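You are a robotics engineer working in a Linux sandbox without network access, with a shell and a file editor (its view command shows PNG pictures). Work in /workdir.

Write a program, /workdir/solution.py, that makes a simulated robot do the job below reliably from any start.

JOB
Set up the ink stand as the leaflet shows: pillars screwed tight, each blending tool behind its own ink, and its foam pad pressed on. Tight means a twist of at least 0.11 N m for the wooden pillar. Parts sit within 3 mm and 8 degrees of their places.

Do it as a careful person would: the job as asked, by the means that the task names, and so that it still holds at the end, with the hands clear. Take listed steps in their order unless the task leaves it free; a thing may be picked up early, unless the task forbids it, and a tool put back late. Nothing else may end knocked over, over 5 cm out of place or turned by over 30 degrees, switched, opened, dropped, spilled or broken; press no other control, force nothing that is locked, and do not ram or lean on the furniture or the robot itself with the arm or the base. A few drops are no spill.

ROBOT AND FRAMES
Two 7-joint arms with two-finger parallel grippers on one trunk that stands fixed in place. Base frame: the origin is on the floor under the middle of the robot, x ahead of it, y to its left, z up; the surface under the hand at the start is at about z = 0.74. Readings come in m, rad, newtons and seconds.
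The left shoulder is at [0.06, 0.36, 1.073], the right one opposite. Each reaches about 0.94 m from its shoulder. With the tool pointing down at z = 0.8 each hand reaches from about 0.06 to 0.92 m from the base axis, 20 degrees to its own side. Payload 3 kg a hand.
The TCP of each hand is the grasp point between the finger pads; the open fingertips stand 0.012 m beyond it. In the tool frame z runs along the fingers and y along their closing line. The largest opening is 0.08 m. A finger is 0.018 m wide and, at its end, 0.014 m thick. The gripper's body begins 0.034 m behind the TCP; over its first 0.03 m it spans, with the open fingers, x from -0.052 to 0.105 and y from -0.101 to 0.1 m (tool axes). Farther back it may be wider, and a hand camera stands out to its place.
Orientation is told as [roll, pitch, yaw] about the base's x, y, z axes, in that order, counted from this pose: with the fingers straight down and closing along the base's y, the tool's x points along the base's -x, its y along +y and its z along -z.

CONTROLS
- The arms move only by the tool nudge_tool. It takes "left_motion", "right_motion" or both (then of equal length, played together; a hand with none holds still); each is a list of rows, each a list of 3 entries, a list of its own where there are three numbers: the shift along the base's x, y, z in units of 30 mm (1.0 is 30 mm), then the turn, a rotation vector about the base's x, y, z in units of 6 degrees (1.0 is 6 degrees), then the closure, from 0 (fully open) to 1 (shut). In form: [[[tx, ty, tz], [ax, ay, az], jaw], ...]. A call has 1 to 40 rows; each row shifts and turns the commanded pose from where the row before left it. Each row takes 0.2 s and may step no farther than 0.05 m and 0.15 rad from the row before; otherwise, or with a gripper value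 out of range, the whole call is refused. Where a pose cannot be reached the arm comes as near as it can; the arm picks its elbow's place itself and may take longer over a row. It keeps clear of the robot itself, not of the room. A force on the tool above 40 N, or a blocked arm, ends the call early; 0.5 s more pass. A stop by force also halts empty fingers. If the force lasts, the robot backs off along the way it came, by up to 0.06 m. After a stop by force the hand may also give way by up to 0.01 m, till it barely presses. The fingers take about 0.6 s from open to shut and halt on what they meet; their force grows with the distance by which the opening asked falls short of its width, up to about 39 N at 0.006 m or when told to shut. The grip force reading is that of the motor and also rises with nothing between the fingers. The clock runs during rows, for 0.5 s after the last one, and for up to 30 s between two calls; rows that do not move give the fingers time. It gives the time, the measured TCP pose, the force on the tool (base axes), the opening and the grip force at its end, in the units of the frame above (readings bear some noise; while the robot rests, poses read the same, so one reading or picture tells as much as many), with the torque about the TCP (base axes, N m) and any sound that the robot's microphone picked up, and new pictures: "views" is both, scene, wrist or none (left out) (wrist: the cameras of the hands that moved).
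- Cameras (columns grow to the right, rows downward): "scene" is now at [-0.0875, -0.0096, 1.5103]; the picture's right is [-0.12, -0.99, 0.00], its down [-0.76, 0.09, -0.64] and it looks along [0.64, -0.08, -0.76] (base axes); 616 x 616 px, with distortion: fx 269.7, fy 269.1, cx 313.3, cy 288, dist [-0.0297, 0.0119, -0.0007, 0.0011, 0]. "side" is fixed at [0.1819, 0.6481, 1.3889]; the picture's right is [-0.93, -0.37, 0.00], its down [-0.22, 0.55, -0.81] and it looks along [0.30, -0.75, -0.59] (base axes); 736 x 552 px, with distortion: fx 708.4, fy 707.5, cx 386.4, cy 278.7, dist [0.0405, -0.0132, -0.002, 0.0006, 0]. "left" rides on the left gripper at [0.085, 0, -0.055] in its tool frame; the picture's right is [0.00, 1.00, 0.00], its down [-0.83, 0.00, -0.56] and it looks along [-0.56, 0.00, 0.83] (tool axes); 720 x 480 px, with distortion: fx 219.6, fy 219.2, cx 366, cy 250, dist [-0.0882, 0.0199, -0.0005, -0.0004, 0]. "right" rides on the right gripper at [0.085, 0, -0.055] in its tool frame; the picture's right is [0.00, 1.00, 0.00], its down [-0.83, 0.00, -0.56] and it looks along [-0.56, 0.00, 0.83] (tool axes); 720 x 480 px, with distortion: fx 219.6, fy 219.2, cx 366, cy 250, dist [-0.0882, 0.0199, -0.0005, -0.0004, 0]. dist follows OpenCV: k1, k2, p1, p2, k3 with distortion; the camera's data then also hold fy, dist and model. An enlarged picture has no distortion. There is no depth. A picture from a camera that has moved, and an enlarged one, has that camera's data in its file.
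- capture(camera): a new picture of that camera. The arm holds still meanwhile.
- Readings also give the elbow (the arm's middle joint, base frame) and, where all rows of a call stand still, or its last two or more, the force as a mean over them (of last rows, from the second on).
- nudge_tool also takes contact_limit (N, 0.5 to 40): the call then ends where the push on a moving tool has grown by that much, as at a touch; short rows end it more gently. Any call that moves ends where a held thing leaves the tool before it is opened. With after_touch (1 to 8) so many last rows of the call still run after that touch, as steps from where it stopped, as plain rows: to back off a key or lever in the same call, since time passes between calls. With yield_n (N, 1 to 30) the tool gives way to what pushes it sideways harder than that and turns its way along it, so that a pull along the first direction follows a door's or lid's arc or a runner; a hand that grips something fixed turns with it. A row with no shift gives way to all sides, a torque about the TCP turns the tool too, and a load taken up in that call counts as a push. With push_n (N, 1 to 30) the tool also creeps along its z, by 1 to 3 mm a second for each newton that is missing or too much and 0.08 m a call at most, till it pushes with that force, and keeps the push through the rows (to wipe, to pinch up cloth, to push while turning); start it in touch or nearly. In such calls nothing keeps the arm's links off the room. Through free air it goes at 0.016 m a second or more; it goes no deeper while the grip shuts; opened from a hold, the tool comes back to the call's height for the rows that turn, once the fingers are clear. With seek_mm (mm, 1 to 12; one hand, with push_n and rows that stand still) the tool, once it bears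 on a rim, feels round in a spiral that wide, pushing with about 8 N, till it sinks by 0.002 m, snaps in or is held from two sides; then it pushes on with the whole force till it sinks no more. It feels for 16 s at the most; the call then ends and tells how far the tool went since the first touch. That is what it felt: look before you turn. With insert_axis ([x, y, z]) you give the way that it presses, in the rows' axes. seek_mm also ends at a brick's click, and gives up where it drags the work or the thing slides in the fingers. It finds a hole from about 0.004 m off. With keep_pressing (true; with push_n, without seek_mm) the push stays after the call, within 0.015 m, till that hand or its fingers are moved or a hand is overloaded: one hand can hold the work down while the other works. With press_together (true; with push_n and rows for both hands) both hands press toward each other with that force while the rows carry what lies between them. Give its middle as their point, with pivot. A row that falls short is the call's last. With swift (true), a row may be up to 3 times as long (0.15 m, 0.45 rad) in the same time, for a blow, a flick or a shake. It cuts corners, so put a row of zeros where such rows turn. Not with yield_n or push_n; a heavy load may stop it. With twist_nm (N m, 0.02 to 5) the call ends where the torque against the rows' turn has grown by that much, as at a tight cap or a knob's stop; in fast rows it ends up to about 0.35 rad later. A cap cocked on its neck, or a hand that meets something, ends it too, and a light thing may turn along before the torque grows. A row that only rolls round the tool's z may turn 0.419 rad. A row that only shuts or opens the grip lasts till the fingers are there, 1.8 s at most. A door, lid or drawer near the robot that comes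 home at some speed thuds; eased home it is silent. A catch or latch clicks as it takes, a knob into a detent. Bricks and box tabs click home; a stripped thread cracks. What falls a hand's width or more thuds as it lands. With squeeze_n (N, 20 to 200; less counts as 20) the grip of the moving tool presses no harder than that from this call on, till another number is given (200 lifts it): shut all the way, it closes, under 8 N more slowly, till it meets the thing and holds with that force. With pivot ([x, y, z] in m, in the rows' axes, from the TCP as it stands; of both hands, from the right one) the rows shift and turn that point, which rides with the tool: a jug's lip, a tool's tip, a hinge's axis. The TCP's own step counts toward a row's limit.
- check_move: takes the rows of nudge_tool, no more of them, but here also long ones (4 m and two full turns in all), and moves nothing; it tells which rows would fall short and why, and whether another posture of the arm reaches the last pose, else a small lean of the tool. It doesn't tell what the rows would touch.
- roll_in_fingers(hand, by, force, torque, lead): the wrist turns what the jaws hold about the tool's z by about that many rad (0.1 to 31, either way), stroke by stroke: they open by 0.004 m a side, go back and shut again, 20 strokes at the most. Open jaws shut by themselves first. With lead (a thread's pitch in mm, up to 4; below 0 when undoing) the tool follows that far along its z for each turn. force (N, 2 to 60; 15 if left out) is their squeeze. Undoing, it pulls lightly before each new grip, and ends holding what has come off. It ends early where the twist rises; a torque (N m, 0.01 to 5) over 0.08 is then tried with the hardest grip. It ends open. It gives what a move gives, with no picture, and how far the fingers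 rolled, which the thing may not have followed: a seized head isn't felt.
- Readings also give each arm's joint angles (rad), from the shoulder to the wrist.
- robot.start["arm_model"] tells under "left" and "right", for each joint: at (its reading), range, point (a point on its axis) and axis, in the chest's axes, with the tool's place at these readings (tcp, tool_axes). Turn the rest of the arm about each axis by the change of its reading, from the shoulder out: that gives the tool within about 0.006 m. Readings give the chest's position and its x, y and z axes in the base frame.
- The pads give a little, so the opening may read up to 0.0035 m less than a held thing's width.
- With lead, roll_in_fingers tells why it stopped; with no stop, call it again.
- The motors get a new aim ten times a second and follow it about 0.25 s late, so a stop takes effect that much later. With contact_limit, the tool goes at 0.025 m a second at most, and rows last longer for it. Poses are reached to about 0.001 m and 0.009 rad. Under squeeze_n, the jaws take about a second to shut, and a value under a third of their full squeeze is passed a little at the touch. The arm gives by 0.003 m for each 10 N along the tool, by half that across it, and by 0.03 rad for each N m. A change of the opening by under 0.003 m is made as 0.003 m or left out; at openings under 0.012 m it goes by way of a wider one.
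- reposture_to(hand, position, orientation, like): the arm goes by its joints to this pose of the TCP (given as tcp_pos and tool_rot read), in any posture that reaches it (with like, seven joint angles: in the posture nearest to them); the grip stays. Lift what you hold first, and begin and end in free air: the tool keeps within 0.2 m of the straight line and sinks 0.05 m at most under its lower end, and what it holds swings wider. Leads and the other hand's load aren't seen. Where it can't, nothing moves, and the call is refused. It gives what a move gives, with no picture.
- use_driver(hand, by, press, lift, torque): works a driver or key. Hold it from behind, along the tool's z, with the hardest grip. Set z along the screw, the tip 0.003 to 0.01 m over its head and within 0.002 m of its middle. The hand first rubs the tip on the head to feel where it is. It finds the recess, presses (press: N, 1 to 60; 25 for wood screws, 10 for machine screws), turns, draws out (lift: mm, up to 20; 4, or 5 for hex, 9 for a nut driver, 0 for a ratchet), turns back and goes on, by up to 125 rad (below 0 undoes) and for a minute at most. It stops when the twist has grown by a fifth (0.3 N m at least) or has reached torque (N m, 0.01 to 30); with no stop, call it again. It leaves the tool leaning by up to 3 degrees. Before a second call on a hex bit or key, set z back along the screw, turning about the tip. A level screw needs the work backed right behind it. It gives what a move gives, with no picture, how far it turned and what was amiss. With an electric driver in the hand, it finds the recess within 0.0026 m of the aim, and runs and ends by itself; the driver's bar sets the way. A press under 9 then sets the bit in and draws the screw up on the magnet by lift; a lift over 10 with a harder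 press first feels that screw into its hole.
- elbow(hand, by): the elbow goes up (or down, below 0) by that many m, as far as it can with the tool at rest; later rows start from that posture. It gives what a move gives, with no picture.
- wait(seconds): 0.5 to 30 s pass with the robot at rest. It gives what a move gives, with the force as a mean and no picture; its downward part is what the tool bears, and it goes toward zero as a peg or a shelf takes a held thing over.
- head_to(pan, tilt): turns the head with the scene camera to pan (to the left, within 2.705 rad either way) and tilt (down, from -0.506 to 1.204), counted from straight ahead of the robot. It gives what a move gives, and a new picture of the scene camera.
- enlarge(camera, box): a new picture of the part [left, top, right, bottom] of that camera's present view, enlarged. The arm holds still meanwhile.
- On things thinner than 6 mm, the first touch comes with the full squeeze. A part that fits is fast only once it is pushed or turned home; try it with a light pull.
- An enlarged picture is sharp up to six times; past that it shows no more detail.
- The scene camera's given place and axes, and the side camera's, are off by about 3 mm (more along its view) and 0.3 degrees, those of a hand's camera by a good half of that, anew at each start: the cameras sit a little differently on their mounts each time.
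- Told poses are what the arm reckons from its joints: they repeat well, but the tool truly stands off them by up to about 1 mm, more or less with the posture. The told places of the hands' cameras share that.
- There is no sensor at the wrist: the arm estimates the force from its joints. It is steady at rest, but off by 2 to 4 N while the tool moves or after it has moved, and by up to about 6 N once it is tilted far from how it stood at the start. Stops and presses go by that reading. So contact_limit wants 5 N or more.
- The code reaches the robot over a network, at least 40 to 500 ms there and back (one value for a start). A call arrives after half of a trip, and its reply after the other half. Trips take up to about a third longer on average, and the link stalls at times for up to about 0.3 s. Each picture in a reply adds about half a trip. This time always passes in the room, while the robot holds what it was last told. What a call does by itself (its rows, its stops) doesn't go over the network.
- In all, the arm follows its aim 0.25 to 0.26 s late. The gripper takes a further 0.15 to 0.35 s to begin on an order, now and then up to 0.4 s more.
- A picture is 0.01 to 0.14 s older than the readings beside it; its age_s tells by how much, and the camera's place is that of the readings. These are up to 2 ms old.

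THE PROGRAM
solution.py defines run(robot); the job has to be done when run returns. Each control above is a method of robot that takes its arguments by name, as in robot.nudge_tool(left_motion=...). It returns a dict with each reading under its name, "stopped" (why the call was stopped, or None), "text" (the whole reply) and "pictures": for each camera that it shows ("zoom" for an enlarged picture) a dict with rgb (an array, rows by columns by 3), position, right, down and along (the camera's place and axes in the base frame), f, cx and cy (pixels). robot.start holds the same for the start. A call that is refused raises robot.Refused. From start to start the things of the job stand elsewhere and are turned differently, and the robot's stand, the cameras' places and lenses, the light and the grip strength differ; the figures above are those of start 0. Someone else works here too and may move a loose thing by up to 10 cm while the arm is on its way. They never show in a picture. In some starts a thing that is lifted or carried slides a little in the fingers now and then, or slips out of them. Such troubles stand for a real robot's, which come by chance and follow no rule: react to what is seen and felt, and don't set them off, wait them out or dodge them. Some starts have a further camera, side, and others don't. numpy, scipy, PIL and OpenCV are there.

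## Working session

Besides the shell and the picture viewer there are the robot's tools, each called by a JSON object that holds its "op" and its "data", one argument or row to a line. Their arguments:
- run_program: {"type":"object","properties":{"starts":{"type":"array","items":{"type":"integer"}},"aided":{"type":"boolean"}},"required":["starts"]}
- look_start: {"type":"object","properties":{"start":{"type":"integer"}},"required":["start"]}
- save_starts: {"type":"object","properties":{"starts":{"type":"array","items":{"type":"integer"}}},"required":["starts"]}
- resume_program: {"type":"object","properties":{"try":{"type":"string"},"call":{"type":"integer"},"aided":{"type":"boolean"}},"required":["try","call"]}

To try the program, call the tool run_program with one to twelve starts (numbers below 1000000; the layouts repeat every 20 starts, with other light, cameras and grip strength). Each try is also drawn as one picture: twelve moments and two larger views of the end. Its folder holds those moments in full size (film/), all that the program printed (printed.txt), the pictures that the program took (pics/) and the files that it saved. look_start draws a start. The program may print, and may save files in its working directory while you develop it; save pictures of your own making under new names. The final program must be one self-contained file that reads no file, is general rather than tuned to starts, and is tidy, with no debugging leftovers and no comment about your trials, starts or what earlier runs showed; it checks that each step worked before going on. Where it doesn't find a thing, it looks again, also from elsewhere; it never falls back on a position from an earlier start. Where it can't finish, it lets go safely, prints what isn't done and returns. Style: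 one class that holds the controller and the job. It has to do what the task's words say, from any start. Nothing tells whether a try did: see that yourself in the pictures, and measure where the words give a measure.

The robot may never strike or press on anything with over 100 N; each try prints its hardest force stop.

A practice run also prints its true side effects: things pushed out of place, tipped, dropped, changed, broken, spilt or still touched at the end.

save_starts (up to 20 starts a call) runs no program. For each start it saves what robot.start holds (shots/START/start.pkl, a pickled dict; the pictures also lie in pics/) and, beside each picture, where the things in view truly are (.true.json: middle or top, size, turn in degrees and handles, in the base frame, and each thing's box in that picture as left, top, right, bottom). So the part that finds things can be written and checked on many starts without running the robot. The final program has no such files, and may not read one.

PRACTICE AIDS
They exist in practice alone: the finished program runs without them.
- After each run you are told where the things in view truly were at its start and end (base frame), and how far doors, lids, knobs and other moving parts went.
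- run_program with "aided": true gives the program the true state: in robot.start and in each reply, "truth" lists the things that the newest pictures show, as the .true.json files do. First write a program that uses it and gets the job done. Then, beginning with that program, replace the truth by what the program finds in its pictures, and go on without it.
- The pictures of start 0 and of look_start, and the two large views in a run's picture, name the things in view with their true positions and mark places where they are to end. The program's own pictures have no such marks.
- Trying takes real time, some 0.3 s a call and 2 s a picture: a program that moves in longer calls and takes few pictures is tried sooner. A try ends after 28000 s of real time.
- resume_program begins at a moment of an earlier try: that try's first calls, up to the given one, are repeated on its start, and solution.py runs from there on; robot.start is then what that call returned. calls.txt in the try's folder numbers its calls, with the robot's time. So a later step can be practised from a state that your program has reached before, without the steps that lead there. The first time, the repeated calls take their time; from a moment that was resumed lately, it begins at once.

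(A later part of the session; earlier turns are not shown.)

```bash
cd /workdir && cat src/p3_vision.py src/p4_find.py
```

```text
# ---------------------------------------------------------------- pictures

def camera_pose(picture):
    axes = np.column_stack([picture["right"], picture["down"], picture["along"]])
    return frame(Rotation.from_matrix(axes).as_matrix(), picture["position"])


def make_view(picture, pose, gains=(1, 1, 1), screens=()):
    """An undistorted picture with its camera; screens are the solids that may hide things in it."""
    image = picture["rgb"].astype(np.float32) * np.float32(gains)
    return SimpleNamespace(pose=pose, f=picture["f"], middle=np.array([picture["cx"], picture["cy"]]),
                           image=image, blurred={}, maps={}, screens=list(screens))


def project(view, points):
    local = apply(inverse(view.pose), points)
    return view.f * local[..., :2] / np.maximum(local[..., 2:], 1e-3) + view.middle


def on_level(view, pixels, z):
    """Where the rays through the pixels meet the level z."""
    flat = (np.asarray(pixels, float) - view.middle) / view.f
    rays = np.concatenate([flat, np.ones_like(flat[..., :1])], -1) @ view.pose[:3, :3].T
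    return view.pose[:3, 3] + rays * (z - view.pose[2, 3]) / np.minimum(rays[..., 2:], -1e-6)


def inside(view, pixels, border=2):
    rows, columns = view.image.shape[:2]
    return ((pixels >= border) & (pixels <= [columns - 1 - border, rows - 1 - border])).all(-1)


def sample(image, pixels):
    spots = np.float32(pixels).reshape(len(pixels), -1, 2)
    values = cv2.remap(image, spots, None, cv2.INTER_LINEAR, borderMode=cv2.BORDER_REPLICATE)
    return values.reshape(np.shape(pixels)[:-1] + image.shape[2:])


def smoothed(view, sigma):
    level = int(np.clip(np.round(2 * np.log2(sigma / 0.7)), 0, 8))
    if level not in view.blurred:
        view.blurred[level] = cv2.GaussianBlur(view.image, (0, 0), 0.7 * 2 ** (level / 2))
    return view.blurred[level]


def edge_samples(edge, eye, spacing):
    """Points on one edge of a shape, with the edge's direction and the outward one at each."""
    name, *size, _ = edge
    if name == "ring":
        x, y, z, radius = size
        angles = np.linspace(0, 2 * np.pi, max(10, int(2 * np.pi * radius / spacing)), endpoint=False)
        outward = np.c_[np.cos(angles), np.sin(angles), 0 * angles]
        return [x, y, z] + radius * outward, outward[:, [1, 0, 2]] * [-1, 1, 0], outward
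    lines = []
    if name == "rect":
        x, y, z, half_x, half_y = size
        for way in (-1, 1):
            lines.append(([x + way * half_x, y, z], [0, 1, 0], half_y - 0.002, [way, 0, 0]))
            lines.append(([x, y + way * half_y, z], [1, 0, 0], half_x - 0.002, [0, way, 0]))
    else:
        z0, z1, radius = size
        for way in (-1, 1):
            angle = heading(eye) + way * np.arccos(min(1, radius / (np.hypot(eye[0], eye[1]) + 1e-9)))
            out = np.array([np.cos(angle), np.sin(angle), 0])
            out = np.sign(out) if name == "corners" else out
            if np.hypot(eye[0], eye[1]) > 2 * radius:
                lines.append((radius * out + UP * (z0 + z1) / 2, UP, (z1 - z0) / 2, out))
    rows = [np.zeros((0, 9))]
    for middle, along, half, out in lines:
        steps = np.linspace(-half, half, max(3, int(2 * half / spacing) + 1))[:, None]
        rows.append(np.r_[middle, along, out] + steps * np.r_[along, np.zeros(6)])
    return np.hsplit(np.concatenate(rows), 3)


def outline(kind, pose, view, screened=True):
    """The edge points of a thing that the view shows."""
    eye = apply(inverse(pose), view.pose[:3, 3])
    spacing = {"leaflet": 0.01, "plate": 0.003, "rail": 0.003}.get(kind, 0.002)
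    parts = [edge_samples(edge, eye, spacing) for edge in EDGES[kind]]
    index = np.concatenate([np.full(len(part[0]), k) for k, part in enumerate(parts)])
    local, along, outward = (np.concatenate(column) for column in zip(*parts))
    points = apply(pose, local)
    pixels = project(view, points)
    tangent = unit(project(view, apply(pose, local + 1e-4 * along)) - pixels)
    normal = tangent[:, ::-1] * [1, -1]
    out = project(view, apply(pose, local + 1e-4 * outward)) - pixels
    normal *= np.where((normal * out).sum(1) < 0, -1, 1)[:, None]
    shown = ~hidden(placed(SOLIDS[kind], np.eye(4)), local, eye, -0.0002)
    whole = int(shown.sum())
    if screened:
        shown &= inside(view, pixels) & ~hidden(view.screens, points, view.pose[:3, 3], 0.0005)
    sign = np.array([edge[-1] for edge in EDGES[kind]])[index]
    return SimpleNamespace(points=points[shown], pixels=pixels[shown], normal=normal[shown],
                           sign=sign[shown], index=index[shown], whole=whole)


def contrast(change, level, sign):
    """How strongly a change of colour, from the inside outward, speaks for an edge of that sign."""
    third = np.full(3, 1 / 3, np.float32)
    grey = change @ third
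    strength = np.where(sign == 0, np.sqrt(np.abs(3 * (change ** 2 @ third) - 2 * grey ** 2)), -sign * grey)
    return np.maximum(strength, 0) / (level @ third + 40)


def find_edges(kind, pose, view, reach):
    """Looks across a thing's outline, up to reach to either side, for the edges in the picture."""
    found = outline(kind, pose, view)
    if len(found.points) < 6:
        return None
    local = apply(inverse(view.pose), found.points)
    found.scale = local[:, 2] / view.f
    step = np.maximum(reach / found.scale / 10, 0.3)
    blur = max(0.7, 0.8 * float(np.median(step)))
    across = np.arange(-12, 13)[None, :, None, None] * (step[:, None] * found.normal)[:, None, None]
    along = np.arange(-2, 3)[None, None, :, None] * 1.5 * blur * (found.normal[:, ::-1] * [1, -1])[:, None, None]
    profile = sample(smoothed(view, blur), found.pixels[:, None, None] + across + along).mean(2)
    slope = (profile[:, 2:] - profile[:, :-2]) * (np.hypot(blur, 1.0) / step)[:, None, None]
    strength = contrast(slope, profile[:, 1:-1], found.sign[:, None])
    left, middle, right = strength[:, :-2], strength[:, 1:-1], strength[:, 2:]
    merit = np.where((middle >= left) & (middle > right), np.sqrt(np.minimum(middle, 0.25)), 0)
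    best = (merit * np.exp(-0.5 * (np.arange(-10, 11) / 9) ** 2)).argmax(1)
    left, middle, right, merit = (a[np.arange(len(best)), best] for a in (left, middle, right, merit))
    fraction = np.clip(0.5 * (right - left) / np.maximum(2 * middle - left - right, 1e-9), -0.5, 0.5)
    found.offset = (best - 10 + fraction) * step * found.scale
    found.trust = np.where(merit > 0, np.clip((middle - 0.015) / 0.05, 0, 1), 0)
    lean = -(found.normal * local[:, :2]).sum(1) / local[:, 2]
    found.direction = np.c_[found.normal, lean] @ view.pose[:3, :3].T
    found.noise = np.hypot(0.5 * found.scale, 0.00012)
    return found


def robust_step(jacobian, found, reach, drift, freedom):
    """The least-squares step that explains the edge offsets; outliers lose their weight."""
    offset, trust, noise = (np.concatenate([getattr(f, key) for f in found])
                            for key in ("offset", "trust", "noise"))
    stiffness = np.linalg.inv(freedom @ freedom.T)
    step = np.zeros(len(drift))
    for width in (0.6, 0.4, 0.25, 0.15):
        spread = np.maximum(width * reach, 1.5 * noise)
        weight = 0.2 * trust / (1 + ((offset - jacobian @ step) / spread) ** 2) ** 2 / spread ** 2
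        step = np.linalg.solve((jacobian.T * weight) @ jacobian + stiffness,
                               jacobian.T @ (weight * offset) - stiffness @ drift)
    return step


def motion_jacobian(found, centre):
    return np.c_[found.direction, np.cross(found.points - centre, found.direction)]


def agreement(found):
    """The share of an outline that lies on edges; an outline that is mostly hidden counts less."""
    if not found:
        return 0.0
    hits = sum((f.trust * np.exp(-0.5 * (f.offset / (3 * f.noise)) ** 2)).sum() for f in found)
    return float(hits / sum(max(len(f.points), min(40, 0.5 * f.whole)) for f in found))


def fit(kind, guess, views, freedom, reach=0.003, axes=np.eye(3)):
    """Fits a shape to the views. freedom is how far each of the six motions, along axes, may be off."""
    freedom = np.kron(np.eye(2), axes) @ np.diag(freedom)
    pose, found = guess, []
    for width in np.r_[reach, np.geomspace(reach, 0.0008, 4), 0.0008]:
        found = [f for f in (find_edges(kind, pose, view, width) for view in views) if f]
        if not found:
            break
        jacobian = np.concatenate([motion_jacobian(f, pose[:3, 3]) for f in found])
        pose = stepped(pose, robust_step(jacobian, found, width, difference(pose, guess), freedom))
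    return pose, agreement(found)


def fit_mount(plate, views):
    """Fits the plate and the error of a hand camera's mount together, from several sides."""
    told = [view.pose for view in views]
    freedom = np.diag([0.01, 0.01, 0.0005, 0.002, 0.002, 0.02] + [0.002] * 3 + [0.004] * 3)
    total, correction, found = np.zeros(12), np.eye(4), []
    for width in (0.005, 0.004, 0.003, 0.002, 0.0012, 0.001, 0.001):
        pairs = [(view, find_edges("plate", plate, view, width)) for view in views]
        found = [f for _, f in pairs if f]
        if not found:
            break
        jacobian = np.concatenate([
            np.c_[motion_jacobian(f, plate[:3, 3]),
                  -motion_jacobian(f, view.pose[:3, 3]) @ np.kron(np.eye(2), view.pose[:3, :3])]
            for view, f in pairs if f])
        step = robust_step(jacobian, found, width, total, freedom)
        total += step
        plate, correction = stepped(plate, step[:6]), correction @ stepped(np.eye(4), step[6:])
        for view, pose in zip(views, told):
            view.pose = pose @ correction
    return plate, correction, agreement(found)


# ---------------------------------------------------------------- finding things

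def paint_samples(kind, paint, pose, views):
    """The colours that the views show where a thing has that paint."""
    lines = [edge_samples(line, UP, 0.003) for line in PAINTS[kind][paint]]
    local = np.concatenate([line[0] for line in lines])
    body, points, colours = placed(SOLIDS[kind], np.eye(4)), apply(pose, local), [np.zeros((0, 3))]
    for view in views:
        towards = unit(apply(inverse(pose), view.pose[:3, 3]) - local)
        facing = distance_to(body, local + 0.001 * towards) - distance_to(body, local) > 0.0003
        pixels = project(view, points)
        shown = facing & inside(view, pixels) & ~hidden(view.screens, points, view.pose[:3, 3], 0.001)
        shown &= ~hidden(placed(SOLIDS[kind], pose), points, view.pose[:3, 3], -0.0002)
        if shown.any():
            colours.append(sample(smoothed(view, 0.7), pixels[shown]))
    return np.concatenate(colours)


def shade(colours):
    """Hue in degrees, saturation and brightness of a set of colours."""
    typical = np.float32(np.median(colours, 0))
    hue, saturation, brightness = cv2.cvtColor(typical[None, None], cv2.COLOR_RGB2HSV)[0, 0]
    return (hue + 60) % 360 - 60, saturation, brightness


def outside(value, limits):
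    return max(limits[0] - value, value - limits[1], 0)


def paint_match(kind, pose, views):
    """How well the colours at a pose suit that kind of thing, from 0 to 1, and the hue of its ink."""
    misfit, ink = [], None
    for paint in PAINTS[kind]:
        colours = paint_samples(kind, paint, pose, views)
        if len(colours) >= 4:
            seen = shade(colours)
            misfit.append(sum((outside(value, limits) / slack) ** 2
                              for value, limits, slack in zip(seen, SHADES[paint], (6, 0.1, 25))))
            ink = seen[0] if paint == "ink" else ink
    return float(np.exp(-0.5 * sum(misfit))), ink


def edge_maps(view, spread):
    """For 16 directions, how clearly any edge and a bright-to-dark one show within spread pixels."""
    if spread not in view.maps:
        image = smoothed(view, 1.0)
        dx, dy = (cv2.Sobel(image, -1, *order, scale=0.35) for order in ((1, 0), (0, 1)))
        disc = cv2.getStructuringElement(cv2.MORPH_ELLIPSE, (2 * spread + 1,) * 2)
        full = np.hypot(contrast(dx, image, 0), contrast(dy, image, 0)) + 1e-6
        maps = np.zeros((2, 16) + full.shape, np.uint8)
        for k in range(8):
            change = np.float32(np.cos(k * np.pi / 8)) * dx + np.float32(np.sin(k * np.pi / 8)) * dy
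            strength = contrast(change, image, 0)
            clear = np.uint8(255 * np.clip((strength - 0.02) / 0.08, 0, 1) * np.minimum(strength / full, 1) ** 8)
            falls = change.sum(-1) < 0
            for slot, part in (((0, k), clear), ((1, k), clear * falls), ((1, k + 8), clear * ~falls)):
                maps[slot] = cv2.GaussianBlur(cv2.dilate(part, disc), (0, 0), 0.5 * spread)
            maps[0, k + 8] = maps[0, k]
        view.maps[spread] = maps
    return view.maps[spread]


def scan(kind, rotation, spots, view, spread):
    """How well the outline of a thing, turned that way, lies on edges at each of the nearby spots."""
    middle = spots.mean(0)
    shape = outline(kind, frame(rotation, middle), view, screened=False)
    some = np.linspace(0, len(shape.points) - 1, min(70, len(shape.points))).astype(int)
    normal = shape.normal[some] * np.where(shape.sign[some] < 0, -1, 1)[:, None]
    direction = np.round(np.arctan2(normal[:, 1], normal[:, 0]) * 8 / np.pi).astype(int) % 16
    local = np.float32(apply(inverse(view.pose), shape.points[some]).T)[:, None] \
        + np.float32(((spots - middle) @ view.pose[:3, :3]).T)[:, :, None]
    pixels = local[:2] * np.float32(view.f) / np.maximum(local[2], 0.01) + np.float32(view.middle + 0.5)[:, None, None]
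    column, row = (np.clip(p, 0, size - 1).astype(int) for p, size in zip(pixels, view.image.shape[1::-1]))
    within = (np.abs(column - pixels[0]) < 1) & (np.abs(row - pixels[1]) < 1)
    return (edge_maps(view, spread)[np.abs(shape.sign[some]), direction, row, column] * within).mean(1) / 255


def busy(view, spots, spread):
    """Which spots have edges of every direction around them, as any small thing has."""
    if "busy" not in view.maps:
        size = round(0.06 * view.f / (view.pose[2, 3] - TABLE_Z))
        groups = edge_maps(view, spread)[0, :8].reshape((4, 2) + view.image.shape[:2]).max(1)
        view.maps["busy"] = np.sort([cv2.blur(group, (size, size)) for group in groups], 0)[1]
    return sample(view.maps["busy"], project(view, spots)) > 4


def tiles(origin, x_range, y_range, step, count=36):
    """A grid of points on a rectangle, cut into square tiles."""
    xs, ys = (np.arange(low, high + step, step) for low, high in (x_range, y_range))
    return [apply(origin, np.stack(np.meshgrid(x, y, [0]), -1).reshape(-1, 3))
            for x in np.array_split(xs, -(-len(xs) // count)) for y in np.array_split(ys, -(-len(ys) // count))]


def likely_poses(kind, stances, grid, views, step, most):
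    """Tries a thing at each spot of the grid in each stance; gives the best poses with their views."""
    peaks = []
    for tile in grid:
        middle = tile.mean(0)
        showing = [view for view in views if inside(view, project(view, tile[::7])).mean() > 0.3]
        for view in sorted(showing, key=lambda v: np.linalg.norm(v.pose[:3, 3] - middle))[:2]:
            spread = max(1, round(0.5 * step * view.f / (view.pose[2, 3] - TABLE_Z)))
            spots = tile[busy(view, tile + 0.015 * UP, spread)]
            for stance in stances if len(spots) else ():
                scores = scan(kind, stance[:3, :3], spots + stance[:3, 3], view, spread)
                while scores.max() > 0.3:
                    spot = spots[scores.argmax()]
                    peaks.append((scores.max(), shift(*spot) @ stance, view))
                    scores[np.linalg.norm(spots - spot, axis=1) < 8 * step] = 0
    chosen = []
    for _, pose, view in sorted(peaks, key=lambda peak: -peak[0])[:30 * most]:
        crowd = sum(apart(pose, other) < 8 * step for other, _ in chosen)
        if len(chosen) < most and crowd < 3 and paint_match(kind, pose, [view])[0] > 0.1:
            chosen.append((pose, view))
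    return chosen


def find_flat(kind, rotations, grid, step, view, axes=np.eye(3)):
    """The pose of a flat shape whose middle lies somewhere on the grid, and how well it fits."""
    fits = [fit(kind, pose, [view], [2 * step, 2 * step, 0.001, 0.002, 0.002, 0.1], 1.2 * step, axes)
            for pose, _ in likely_poses(kind, list(map(frame, rotations)), grid, [view], step, 6)]
    return max(fits, key=lambda result: result[1], default=(None, 0.0))


def name_inks(hues, inks=tuple(INKS)):
    """Gives each of up to five hues an ink of its own; None where no ink is left that suits it."""
    def misfit(hue, ink):
        return 5.0 if hue is None else outside(hue, INKS[ink]) + 0.01 * abs(hue - np.mean(INKS[ink]))

    best = min(itertools.permutations(inks, len(hues)),
               key=lambda names: sum(min(m, 15) for m in map(misfit, hues, names)))
    return [ink if misfit(hue, ink) < 10 else None for hue, ink in zip(hues, best)]


def read_order(leaflet, view):
    """The inks from left to right in the leaflet's drawing from above, or None."""
    rotations = [leaflet[:3, :3] @ spin(z=angle) for angle in (-0.06, 0, 0.06)]
    grid = tiles(leaflet, (-0.14, 0.14), (-0.19, 0.19), 0.002, 50)
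    drawing, quality = find_flat("drawing", rotations, grid, 0.002, view, leaflet[:3, :3])
    if quality < 0.5:
        return None

    def colours(x, y):
        spots = [(x + dx, y + dy, 0) for dx in (-0.004, 0, 0.004) for dy in (-0.004, 0, 0.004)]
        return sample(view.image, project(view, apply(drawing, DRAWING_SCALE * np.array(spots))))

    grey = np.median(np.concatenate([colours(POCKET_X, y) for y in (-STUD_Y, STUD_Y)]), 0)
    pads, cubes = (name_inks([shade(colours(x, y) / grey)[0] for y in PLACES_Y]) for x in (STUD_X, POCKET_X))
    return pads if pads == cubes and None not in pads else None


def surface_under(solids, points):
    """The height of the topmost of the level solids at each point."""
    level = np.full(len(points), -np.inf)
    for solid in solids:
        pose = inverse(solid[1])
        if tilt_of(pose) < 0.1:
            over = distance_to([solid], np.c_[points[:, :2], np.full(len(points), pose[2, 3])]) < 0
            level[over] = np.maximum(level[over], pose[2, 3] + solid[2][2])
    return level


def foot_depth(kind, rotation):
    return -(corners_of(SOLIDS[kind]) @ rotation[2]).min()


def brassiness(pose, views):
    colours = paint_samples("pillar", "brass", pose, views)
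    return np.mean((colours[:, 1] - colours[:, 2]) / (colours[:, 0] + 40)) if len(colours) >= 4 else 0.22


def judged(kind, guess, views, freedom, reach=0.004, axes=np.eye(3)):
    """A fitted thing with the hue of its ink and its merit: how well edges and colours agree."""
    pose, quality = fit(kind, guess, views, freedom, reach, axes)
    match, hue = paint_match(kind, pose, views)
    return SimpleNamespace(kind=kind, pose=pose, merit=quality * match, hue=hue, seat=None)


def best_of(first, others):
    for other in others:
        first = other if other.merit > first.merit + 0.02 else first
    return first


def sighting(kind, guess, views):
    """Fits a loose thing in all six motions; where it fits poorly, also from other leans."""
    views = [view for view in views if inside(view, project(view, guess[:3, 3]), 5)]
    freedom = [0.006] * 3 + [{"rail": 0.02, "pad": 0.05, "tool": 0.05}.get(kind, 0.2)] * 3
    best = judged(kind, guess, views, freedom)
    if kind == "pillar" and tilt_of(best.pose) > 0.8:
        reverse = best.pose @ frame(spin(x=np.pi))
        if brassiness(reverse, views) > brassiness(best.pose, views):
            guess, best = reverse, judged(kind, reverse, views, freedom)
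    if 0.25 < best.merit < 0.78 and kind != "rail":
        leans = [np.array([0, 0, 0, 0.3 * np.cos(a), 0.3 * np.sin(a), 0]) for a in np.arange(5) * 0.4 * np.pi]
        best = best_of(best, (judged(kind, stepped(guess, lean), views, freedom) for lean in leans))
    return best


def sightings(kind, rests, region, ground, views, most):
    """Things of one kind that the views seem to show on the ground."""
    step, turn = (0.006, np.pi / 36) if kind == "rail" else (0.003, np.pi / 12)
    grid = [np.c_[tile[:, :2], surface_under(ground, tile)] for tile in tiles(*region, step)]
    stances = []
    for tilt, period in rests:
        height = HEAD_HEIGHT / 2 if kind == "tool" and tilt == 0 else foot_depth(kind, spin(y=tilt))
        stances += [frame(spin(z=yaw) @ spin(y=tilt), height * UP) for yaw in np.arange(0, max(period, turn), turn)]
    seen = []
    for pose, view in likely_poses(kind, stances, grid, views, step, most):
        pose, quality = fit(kind, pose, [view], [0.004, 0.004, 0.003, 0.03, 0.03, 0.15], 1.3 * step)
        if quality > 0.25 and not any(thing.merit > 0.85 and apart(thing.pose, pose) < 0.02 for thing in seen):
            seen.append(sighting(kind, pose, views))
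    return seen


def overlap(thing, solids, views):
    """The least share of a thing's outline that lies before or behind the solids in any view."""
    shares = []
    for view in views:
        points, eye = outline(thing.kind, thing.pose, view).points, view.pose[:3, 3]
        if len(points) > 20:
            shares.append(hidden(solids, 2 * points - eye, eye, 0.0015).mean())
    return min(shares, default=1.0)


def distinct(seen, views):
    """The best sightings, less those that only borrow the edges of a better one."""
    chosen, solids = [], []
    for thing in sorted(seen, key=lambda thing: 0.15 * (thing.kind == "pad") - thing.merit):
        if thing.merit > 0.55 and overlap(thing, solids, views) < 0.3:
            chosen.append(thing)
            solids += placed(SOLIDS[thing.kind][:1], thing.pose)
    return chosen
```

```bash
cd /workdir && cat src/p4b_hand.py src/p6_dev.py dev/build.py
```

```text
# ---------------------------------------------------------------- the hand

DOWN = np.diag([-1.0, 1.0, -1.0])
CAMERA_MOUNT = frame(spin(y=-0.5966) @ spin(z=np.pi / 2), (0.085, 0, -0.055))
CAMERA_SOLIDS = [box(0.07, 0.106, -0.016, 0.016, -0.1, -0.047), box(0.02, 0.07, -0.016, 0.016, -0.11, -0.07)]
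SHOULDER = {hand: np.array([0.06, 0.36 * SIDE[hand], 1.073]) for hand in HANDS}
WIDTH = {"pillar": 0.024, "rail": 0.04, "cube": 0.032, "tool": 0.03, "pad": 0.03}
PERIOD = {"rail": np.pi, "cube": np.pi / 2}

# Ways to hold each kind: cost, leans of the hand about its closing line in degrees, the pinched
# point (x, z) of the thing, and how far that point lies beyond the TCP.
GRIPS = {
    "pillar": [(0, [0], (0, 0.021), 0.0035), (0, [68, 76], (0, 0.018), 0.0045),
               (1, [60, 84, -48, -55], (0, 0.018), 0.0055), (2, [70, 90, 110, -70, -90, -110], (0, 0), 0.0045),
               (3, [70, 90, 110, -70, -90, -110], (0, -0.02), 0.0045), (3, [90, -90, -110], (0, 0.022), 0.0045)],
    "rail": [(0, [0], (0, 0), 0.005), (0.5, [0], (0, 0), 0.0098)],
    "cube": [(0, [-11, -17], (-0.003, 0.004), 0.007), (0, [-11, -17], (-0.003, 0.007), 0.009),
             (0.5, [-24], (-0.003, 0.005), 0.008), (1, [0, 12, 24], (0, 0.004), 0.007),
             (1, [45, 62, 75, 90, -50, -90, 115, -135, 155, -155, 180], (0, 0), 0.008)],
    "tool": [(0, [0], (0, 0.002), 0.007), (1, [12, -12], (0, 0.002), 0.008),
             (1, [58, 66, 82, 100, -42, -50, -82, -100], (0, 0), 0.004), (2, [180, 150, -140], (0, -0.03), 0.004)],
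    "pad": [(0, [0], (0, 0.001), 0.008), (1, [10, -10], (0, 0.001), 0.0095),
            (1, [62, 75, 90, -50, -90, 115], (0, 0), 0.006), (1, [180, 156, -156], (0, -0.001), 0.0115)],
}


def grips(kind):
    """Each way to hold a thing: its cost and the tool's pose in the thing's frame."""
    across = frame(spin(z=np.pi / 2 if kind == "rail" else 0))
    return [(cost + 0.1 * rank, across @ frame(spin(y=np.radians(lean)), (x, 0, z)) @ frame(DOWN, back * UP))
            for cost, leans, (x, z), back in GRIPS[kind] for rank, lean in enumerate(leans)]


def variants(kind, pose):
    """The poses in which a thing looks the same."""
    if kind not in PERIOD:
        azimuth = heading(pose[:3, 2]) if tilt_of(pose) > 0.1 else 0.0
        pose = frame(spin(*swing(UP, pose[:3, 2])) @ spin(z=azimuth), pose[:3, 3])
    return [pose @ frame(spin(z=angle)) for angle in np.arange(0, 6.28, PERIOD.get(kind, np.pi / 12))]


def hand_solids(opening):
    solids = [box(-0.021, 0.021, -0.101, 0.101, -0.1, -0.033), box(-0.032, 0.032, -0.06, 0.06, -0.1, -0.065),
              box(-0.052, -0.028, -0.016, 0.016, -0.1, -0.039), cylinder(0.055, -0.27, -0.1)]
    for way in (-1, 1):
        for half, thickness, z0, z1 in ((0.009, 0.0145, -0.006, 0.012), (0.0105, 0.021, -0.015, -0.006),
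                                        (0.0105, 0.0265, -0.033, -0.015)):
            solids.append(box(-half, half, way * opening / 2, way * (opening / 2 + thickness), z0, z1))
    return solids


def skin(solids):
    """Points all over the surfaces of the solids, closer together on the small ones."""
    points = []
    for shape, middle, half in solids:
        spacing = np.clip(0.4 * np.median(half), 0.005, 0.02)
        ticks = [np.linspace(-1, 1, int(np.ceil(2 * h / spacing)) + 1) for h in half]
        grid = np.stack(np.meshgrid(*ticks), -1).reshape(-1, 3)
        grid = grid[np.abs(grid).max(1) == 1]
        if shape == "cylinder":
            grid[:, :2] = unit(grid[:, :2]) * np.abs(grid[:, :2]).max(1, keepdims=True)
        points.append(middle + grid * half)
    return np.concatenate(points)


@functools.lru_cache(maxsize=None)
def hand_skin(millimetres):
    return skin(hand_solids(millimetres / 1000) + CAMERA_SOLIDS)


def gaps(solids, points, within):
    """The distance from the points to each of the solids that may be nearer to them than within."""
    low, high, found = points.min(0) - within, points.max(0) + within, [within]
    for solid in solids:
        pose = inverse(solid[1])
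        extent = np.abs(pose[:3, :3]) @ solid[2]
        if (pose[:3, 3] + extent > low).all() and (pose[:3, 3] - extent < high).all():
            found.append(min(within, distance_to([solid], points).min()))
    return np.array(found)


def raised(tool, height):
    """The tool drawn upward, square to its closing line."""
    return shift(*(height * unit(UP - tool[2, 1] * tool[:3, 1]))) @ tool


def arm_coordinates(hand, tool):
    """Radius, azimuth and height from the shoulder, the wrist's turn from its middle, and the lean."""
    offset, lean = tool[:3, 3] - SHOULDER[hand], swing(UP, -tool[:3, 2])
    turn = wrap(heading(spin(*-lean) @ -tool[:3, 0]) - heading(offset) + SIDE[hand] * np.pi / 4)
    return np.array([np.hypot(offset[0], offset[1]), heading(offset), offset[2], turn, lean[0], lean[1]])


def tool_at(hand, coordinates):
    radius, azimuth, height, turn, *lean = coordinates
    rotation = spin(*lean) @ spin(z=turn + azimuth - SIDE[hand] * np.pi / 4) @ DOWN
    return frame(rotation, SHOULDER[hand] + [radius * np.cos(azimuth), radius * np.sin(azimuth), height])


def strain(hand, tool):
    """How awkward a pose is for the arm; infinite where it is out of the question."""
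    wrist = tool[:3, 3] - 0.21 * tool[:3, 2] - SHOULDER[hand]
    reach, outward = np.linalg.norm(wrist), unit(wrist[:2]) @ tool[:2, 2]
    if tool[2, 2] > -0.05 or outward > 0.5 or not 0.235 < reach < 0.82:
        return np.inf
    turn = abs(arm_coordinates(hand, tool)[3])
    if turn > 2.8:
        return np.inf
    stretch = max(reach - 0.72, 0) / 0.05 + max(0.29 - reach, 0) / 0.015
    return (turn / 2.4) ** 4 + stretch ** 2 + 2 * max(outward - 0.2, 0) + 4 * abs(tool[2, 1])


def route(hand, start, goal, points, solids):
    """Legs that lead up, across and down, as low as leaves the points on the hand enough room."""
    if np.linalg.norm(difference(goal, start) * [1, 1, 0, 0.1, 0.1, 0.1]) < 0.012:
        return [[goal]]
    best, room = None, -np.inf
    for rise in (0.0, 0.015, 0.035, 0.06, 0.1, 0.15, 0.22):
        level = max(start[2, 3], goal[2, 3]) + rise
        first, last = (arm_coordinates(hand, shift(z=level - pose[2, 3]) @ pose) for pose in (start, goal))
        change = np.abs(last - first)
        count = int(np.ceil(max(apart(start, goal) / 0.04, np.linalg.norm(change[[1, 3, 4, 5]]) / 0.14)))
        across = [tool_at(hand, between) for between in np.linspace(first, last, 2 * count + 1)]
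        least = min(gaps(solids, apply(pose, points), 0.016).min() for pose in across)
        if least > room + 0.001:
            best, room = [across[:1], across[2::2], [goal]], least
        if room > 0.014:
            break
    return best if room > 0.002 else None


def rows_along(start, legs, jaw, stride=0.045):
    """The rows of nudge_tool that follow the legs, with a pause after each."""
    rows = []
    for leg in legs:
        before = len(rows)
        for pose in leg:
            step = difference(pose, start)
            count = int(np.ceil(max(np.linalg.norm(step[:3]) / stride, np.linalg.norm(step[3:]) / 0.145) - 1e-6))
            for _ in range(count):
                rows.append([(step[:3] / count / 0.03).tolist(), (step[3:] / count / np.radians(6)).tolist(), jaw])
            start = pose
        if len(rows) > before:
            rows += still_rows(1, jaw)
    return rows or still_rows(1, jaw)


def still_rows(count, jaw):
    return [[[0.0, 0.0, 0.0], [0.0, 0.0, 0.0], jaw]] * count


# ---- DEV ONLY
import pickle, time, traceback
np.set_printoptions(precision=4, suppress=True, linewidth=200)
def mm(v): return np.round(np.asarray(v) * 1000, 1).tolist()
def dg(v): return np.round(np.degrees(v), 1).tolist()
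def show(p): return f"{mm(p[:3,3])} tilt {dg(tilt_of(p))} yaw {dg(heading(p[:3,0]))}"
def showt(p): return f"{mm(p[:3,3])} rpy {dg(Rotation.from_matrix(p[:3,:3]@DOWN).as_euler('xyz'))}"
class Spy:
    def __init__(s, robot): s.r = robot; s.start = robot.start; s.Refused = robot.Refused; s.n = 0; s.truth = {}; s.t = 0
    def __getattr__(s, name):
        def f(**k):
            r = getattr(s.r, name)(**k); s.n += 1; s.t = r.get('time', s.t)
            for t in r.get('truth') or []: s.truth[t['name']] = t
            if r.get('stopped'): print(f'  [{s.n}] {name} stopped:', r['stopped'][:170])
            if name == 'check_move' and 'every row' not in r['text']: print(f'  [{s.n}] check:', r['text'][:200].replace('\n', ' '))
            if name == 'roll_in_fingers': print(f'  [{s.n}] rolled', {a: b for a, b in r.items() if 'roll' in a or 'stroke' in a}, r[k['hand'] + '_tcp_pos'], r[k['hand'] + '_wrist_torque'])
            for a in r:
                if ('sound' in a or 'heard' in a) and r[a]: print(f'  [{s.n}] SOUND', r[a])
            if 'push_n' in k: h = 'left' if 'left_motion' in k else 'right'; print(f'  [{s.n}] pushed', r[h + '_tcp_pos'], r[h + '_contact_force'], r.get(h + '_mean force'))
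            return r
        return f
class Dev(InkStand):
    def say(s, *a): print(f'[{s.robot.n} {s.robot.t:.0f}s cpu{time.process_time():.0f}]', *a)
    def err(s, thing):
        c = [(np.linalg.norm(d), d, n, t) for n, t in s.robot.truth.items() if thing.kind in n for d in [apply(thing.pose, [0, 0, -.026 * (thing.kind == 'tool')]) - t['centre']]]
        if not c: return ''
        _, d, n, t = min(c, key=lambda x: x[0]); return f"| {n.split()[0]} err {mm(d)} t{t['tilt']}"
    def look(s, camera, points):
        v = super().look(camera, points); s.lastview = v
        s.log[s.robot.n] = dict(pose=v.pose, f=v.f, middle=v.middle, gains=s.gains[camera], screens=v.screens, camera=camera, tool=s.tool(camera) if camera in HANDS else None, fixtures=dict(s.fixtures), things=[dict(vars(t)) for t in s.things], truth=dict(s.robot.truth))
        return v
    def calibrate(s, hand):
        super().calibrate(hand); s.say('cal', hand, show(s.plates[hand]), mm(difference(s.mounts[hand], CAMERA_MOUNT)))
    def survey(s):
        super().survey(); s.say('survey', 'rack' in s.fixtures and mm((inverse(s.fixtures['plate']) @ s.fixtures['rack'])[:3, 3]))
        for t in s.things:
            if t.seat is None: print('    ', t.kind, round(t.merit, 2), t.hue and round(float(t.hue)), show(t.pose), s.err(t))
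    def plan(s, thing):
        p = super().plan(thing)
        s.say('plan', thing.kind, s.seat_for(thing), p and f'{p.hand} cost {p.cost:.1f} final {p.final} open {p.opening:.3f} pick {showt(p.pick)} place {showt(p.place)}'); return p
    def inspect(s, hand, thing):
        try: super().inspect(hand, thing)
        finally: s.say('inspect', thing.kind, round(LAST[0].merit, 2), thing.hue and round(float(thing.hue)), show(LAST[0].pose), s.err(thing))
    def inspect_held(s, hand, *a):
        before = s.held.in_hand; MERITS.clear()
        try: return super().inspect_held(hand, *a)
        finally: d = difference(s.held.in_hand, before); s.say('held', s.held.kind, np.round([MERITS[0], max(MERITS)], 2) if MERITS else None, 'open', s.opening(hand), 'change', mm(d[:3]), dg(d[3:]), s.err(s.held))
    def measure_seat(s, hand, seat):
        g = super().measure_seat(hand, seat); s.say('seat shift', mm(difference(g, s.seat_pose(s.held.kind, seat, hand))), 'q', round(QS[0], 2)); return g
    def settle(s, hand, goal, *a):
        n = s.robot.n; super().settle(hand, goal, *a); s.say('settled', s.robot.n - n, mm(difference(s.tool(hand), goal)))
    def release(s, hand):
        s.say('release at', show(s.tool(hand) @ s.held.in_hand), s.readings[hand + '_contact_force'], s.readings[hand + '_joint angles']); super().release(hand)
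    def in_place(s, hand, thing, seat):
        ok = super().in_place(hand, thing, seat); s.say('IN PLACE' if ok else 'NOT IN PLACE', thing.kind, seat, mm(thing.pose[:3, 3] - s.seat_pose(thing.kind, seat, hand)[:3, 3]), dg(tilt_of(thing.pose))); return ok
    def advance(s, kind):
        s.states[s.robot.n] = pickle.dumps({k: v for k, v in vars(s).items() if k not in ('robot', 'log', 'states', 'lastview', 'readings', 'lenses')} | dict(readings={k: v for k, v in s.readings.items() if k != 'pictures'}, lenses={c: dict(l, rgb=np.empty(l['rgb'].shape[:2] + (0,))) for c, l in s.lenses.items()}))
        s.say('ADVANCE', kind)
        if kind == STOP_AT: raise KeyError('stop')
        super().advance(kind)
LAST, MERITS, QS = [None], [], [0]
_sighting, _judged, _fit = sighting, judged, fit
def sighting(*a, **k): LAST[0] = _sighting(*a, **k); return LAST[0]
def judged(*a, **k): r = _judged(*a, **k); MERITS.append(r.merit); return r
def fit(*a, **k): r = _fit(*a, **k); QS[0] = r[1]; return r
def run(robot):
    spy = Spy(robot)
    if STATE: spy.start = dict(robot.start, pictures={})
    d = Dev(spy); d.log, d.states = {}, {}
    if STATE:
        import base64, zlib
        vars(d).update(pickle.loads(zlib.decompress(base64.b64decode(STATE)))); spy.n = STATE_N
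    try: d.run()
    except Exception: print(traceback.format_exc()[-900:])
    d.say('END', d.unfinished())
    pickle.dump((d.log, d.states), open('log.pkl', 'wb'))
"""build.py [final] [stop=kind] [state=run:call] [set=CODE]"""
import sys, glob, pickle, base64, zlib
args = dict(a.split('=', 1) if '=' in a else (a, 1) for a in sys.argv[1:])
files = sorted(glob.glob('/workdir/src/p[1-5]*.py'))
s = ''.join(open(f).read() for f in files)
if 'final' not in args:
    s += open('/workdir/src/p6_dev.py').read() + f"STOP_AT = {args.get('stop')!r}\nSTATE = None\n"
    if 'state' in args:
        run, n = args['state'].split(':'); st = pickle.load(open(f'/workdir/runs/{run}/log.pkl', 'rb'))[1][int(n)]
        s += f"STATE_N = {n}\nSTATE = {base64.b64encode(zlib.compress(st))!r}\n"
    s += args.get('set', '').replace(';', '\n') + '\n'
    if 'extra' in args: s += open(args['extra']).read()
compile(s, 'solution.py', 'exec'); open('/workdir/solution.py', 'w').write(s); print(files, len(s.splitlines()), 'lines')
```

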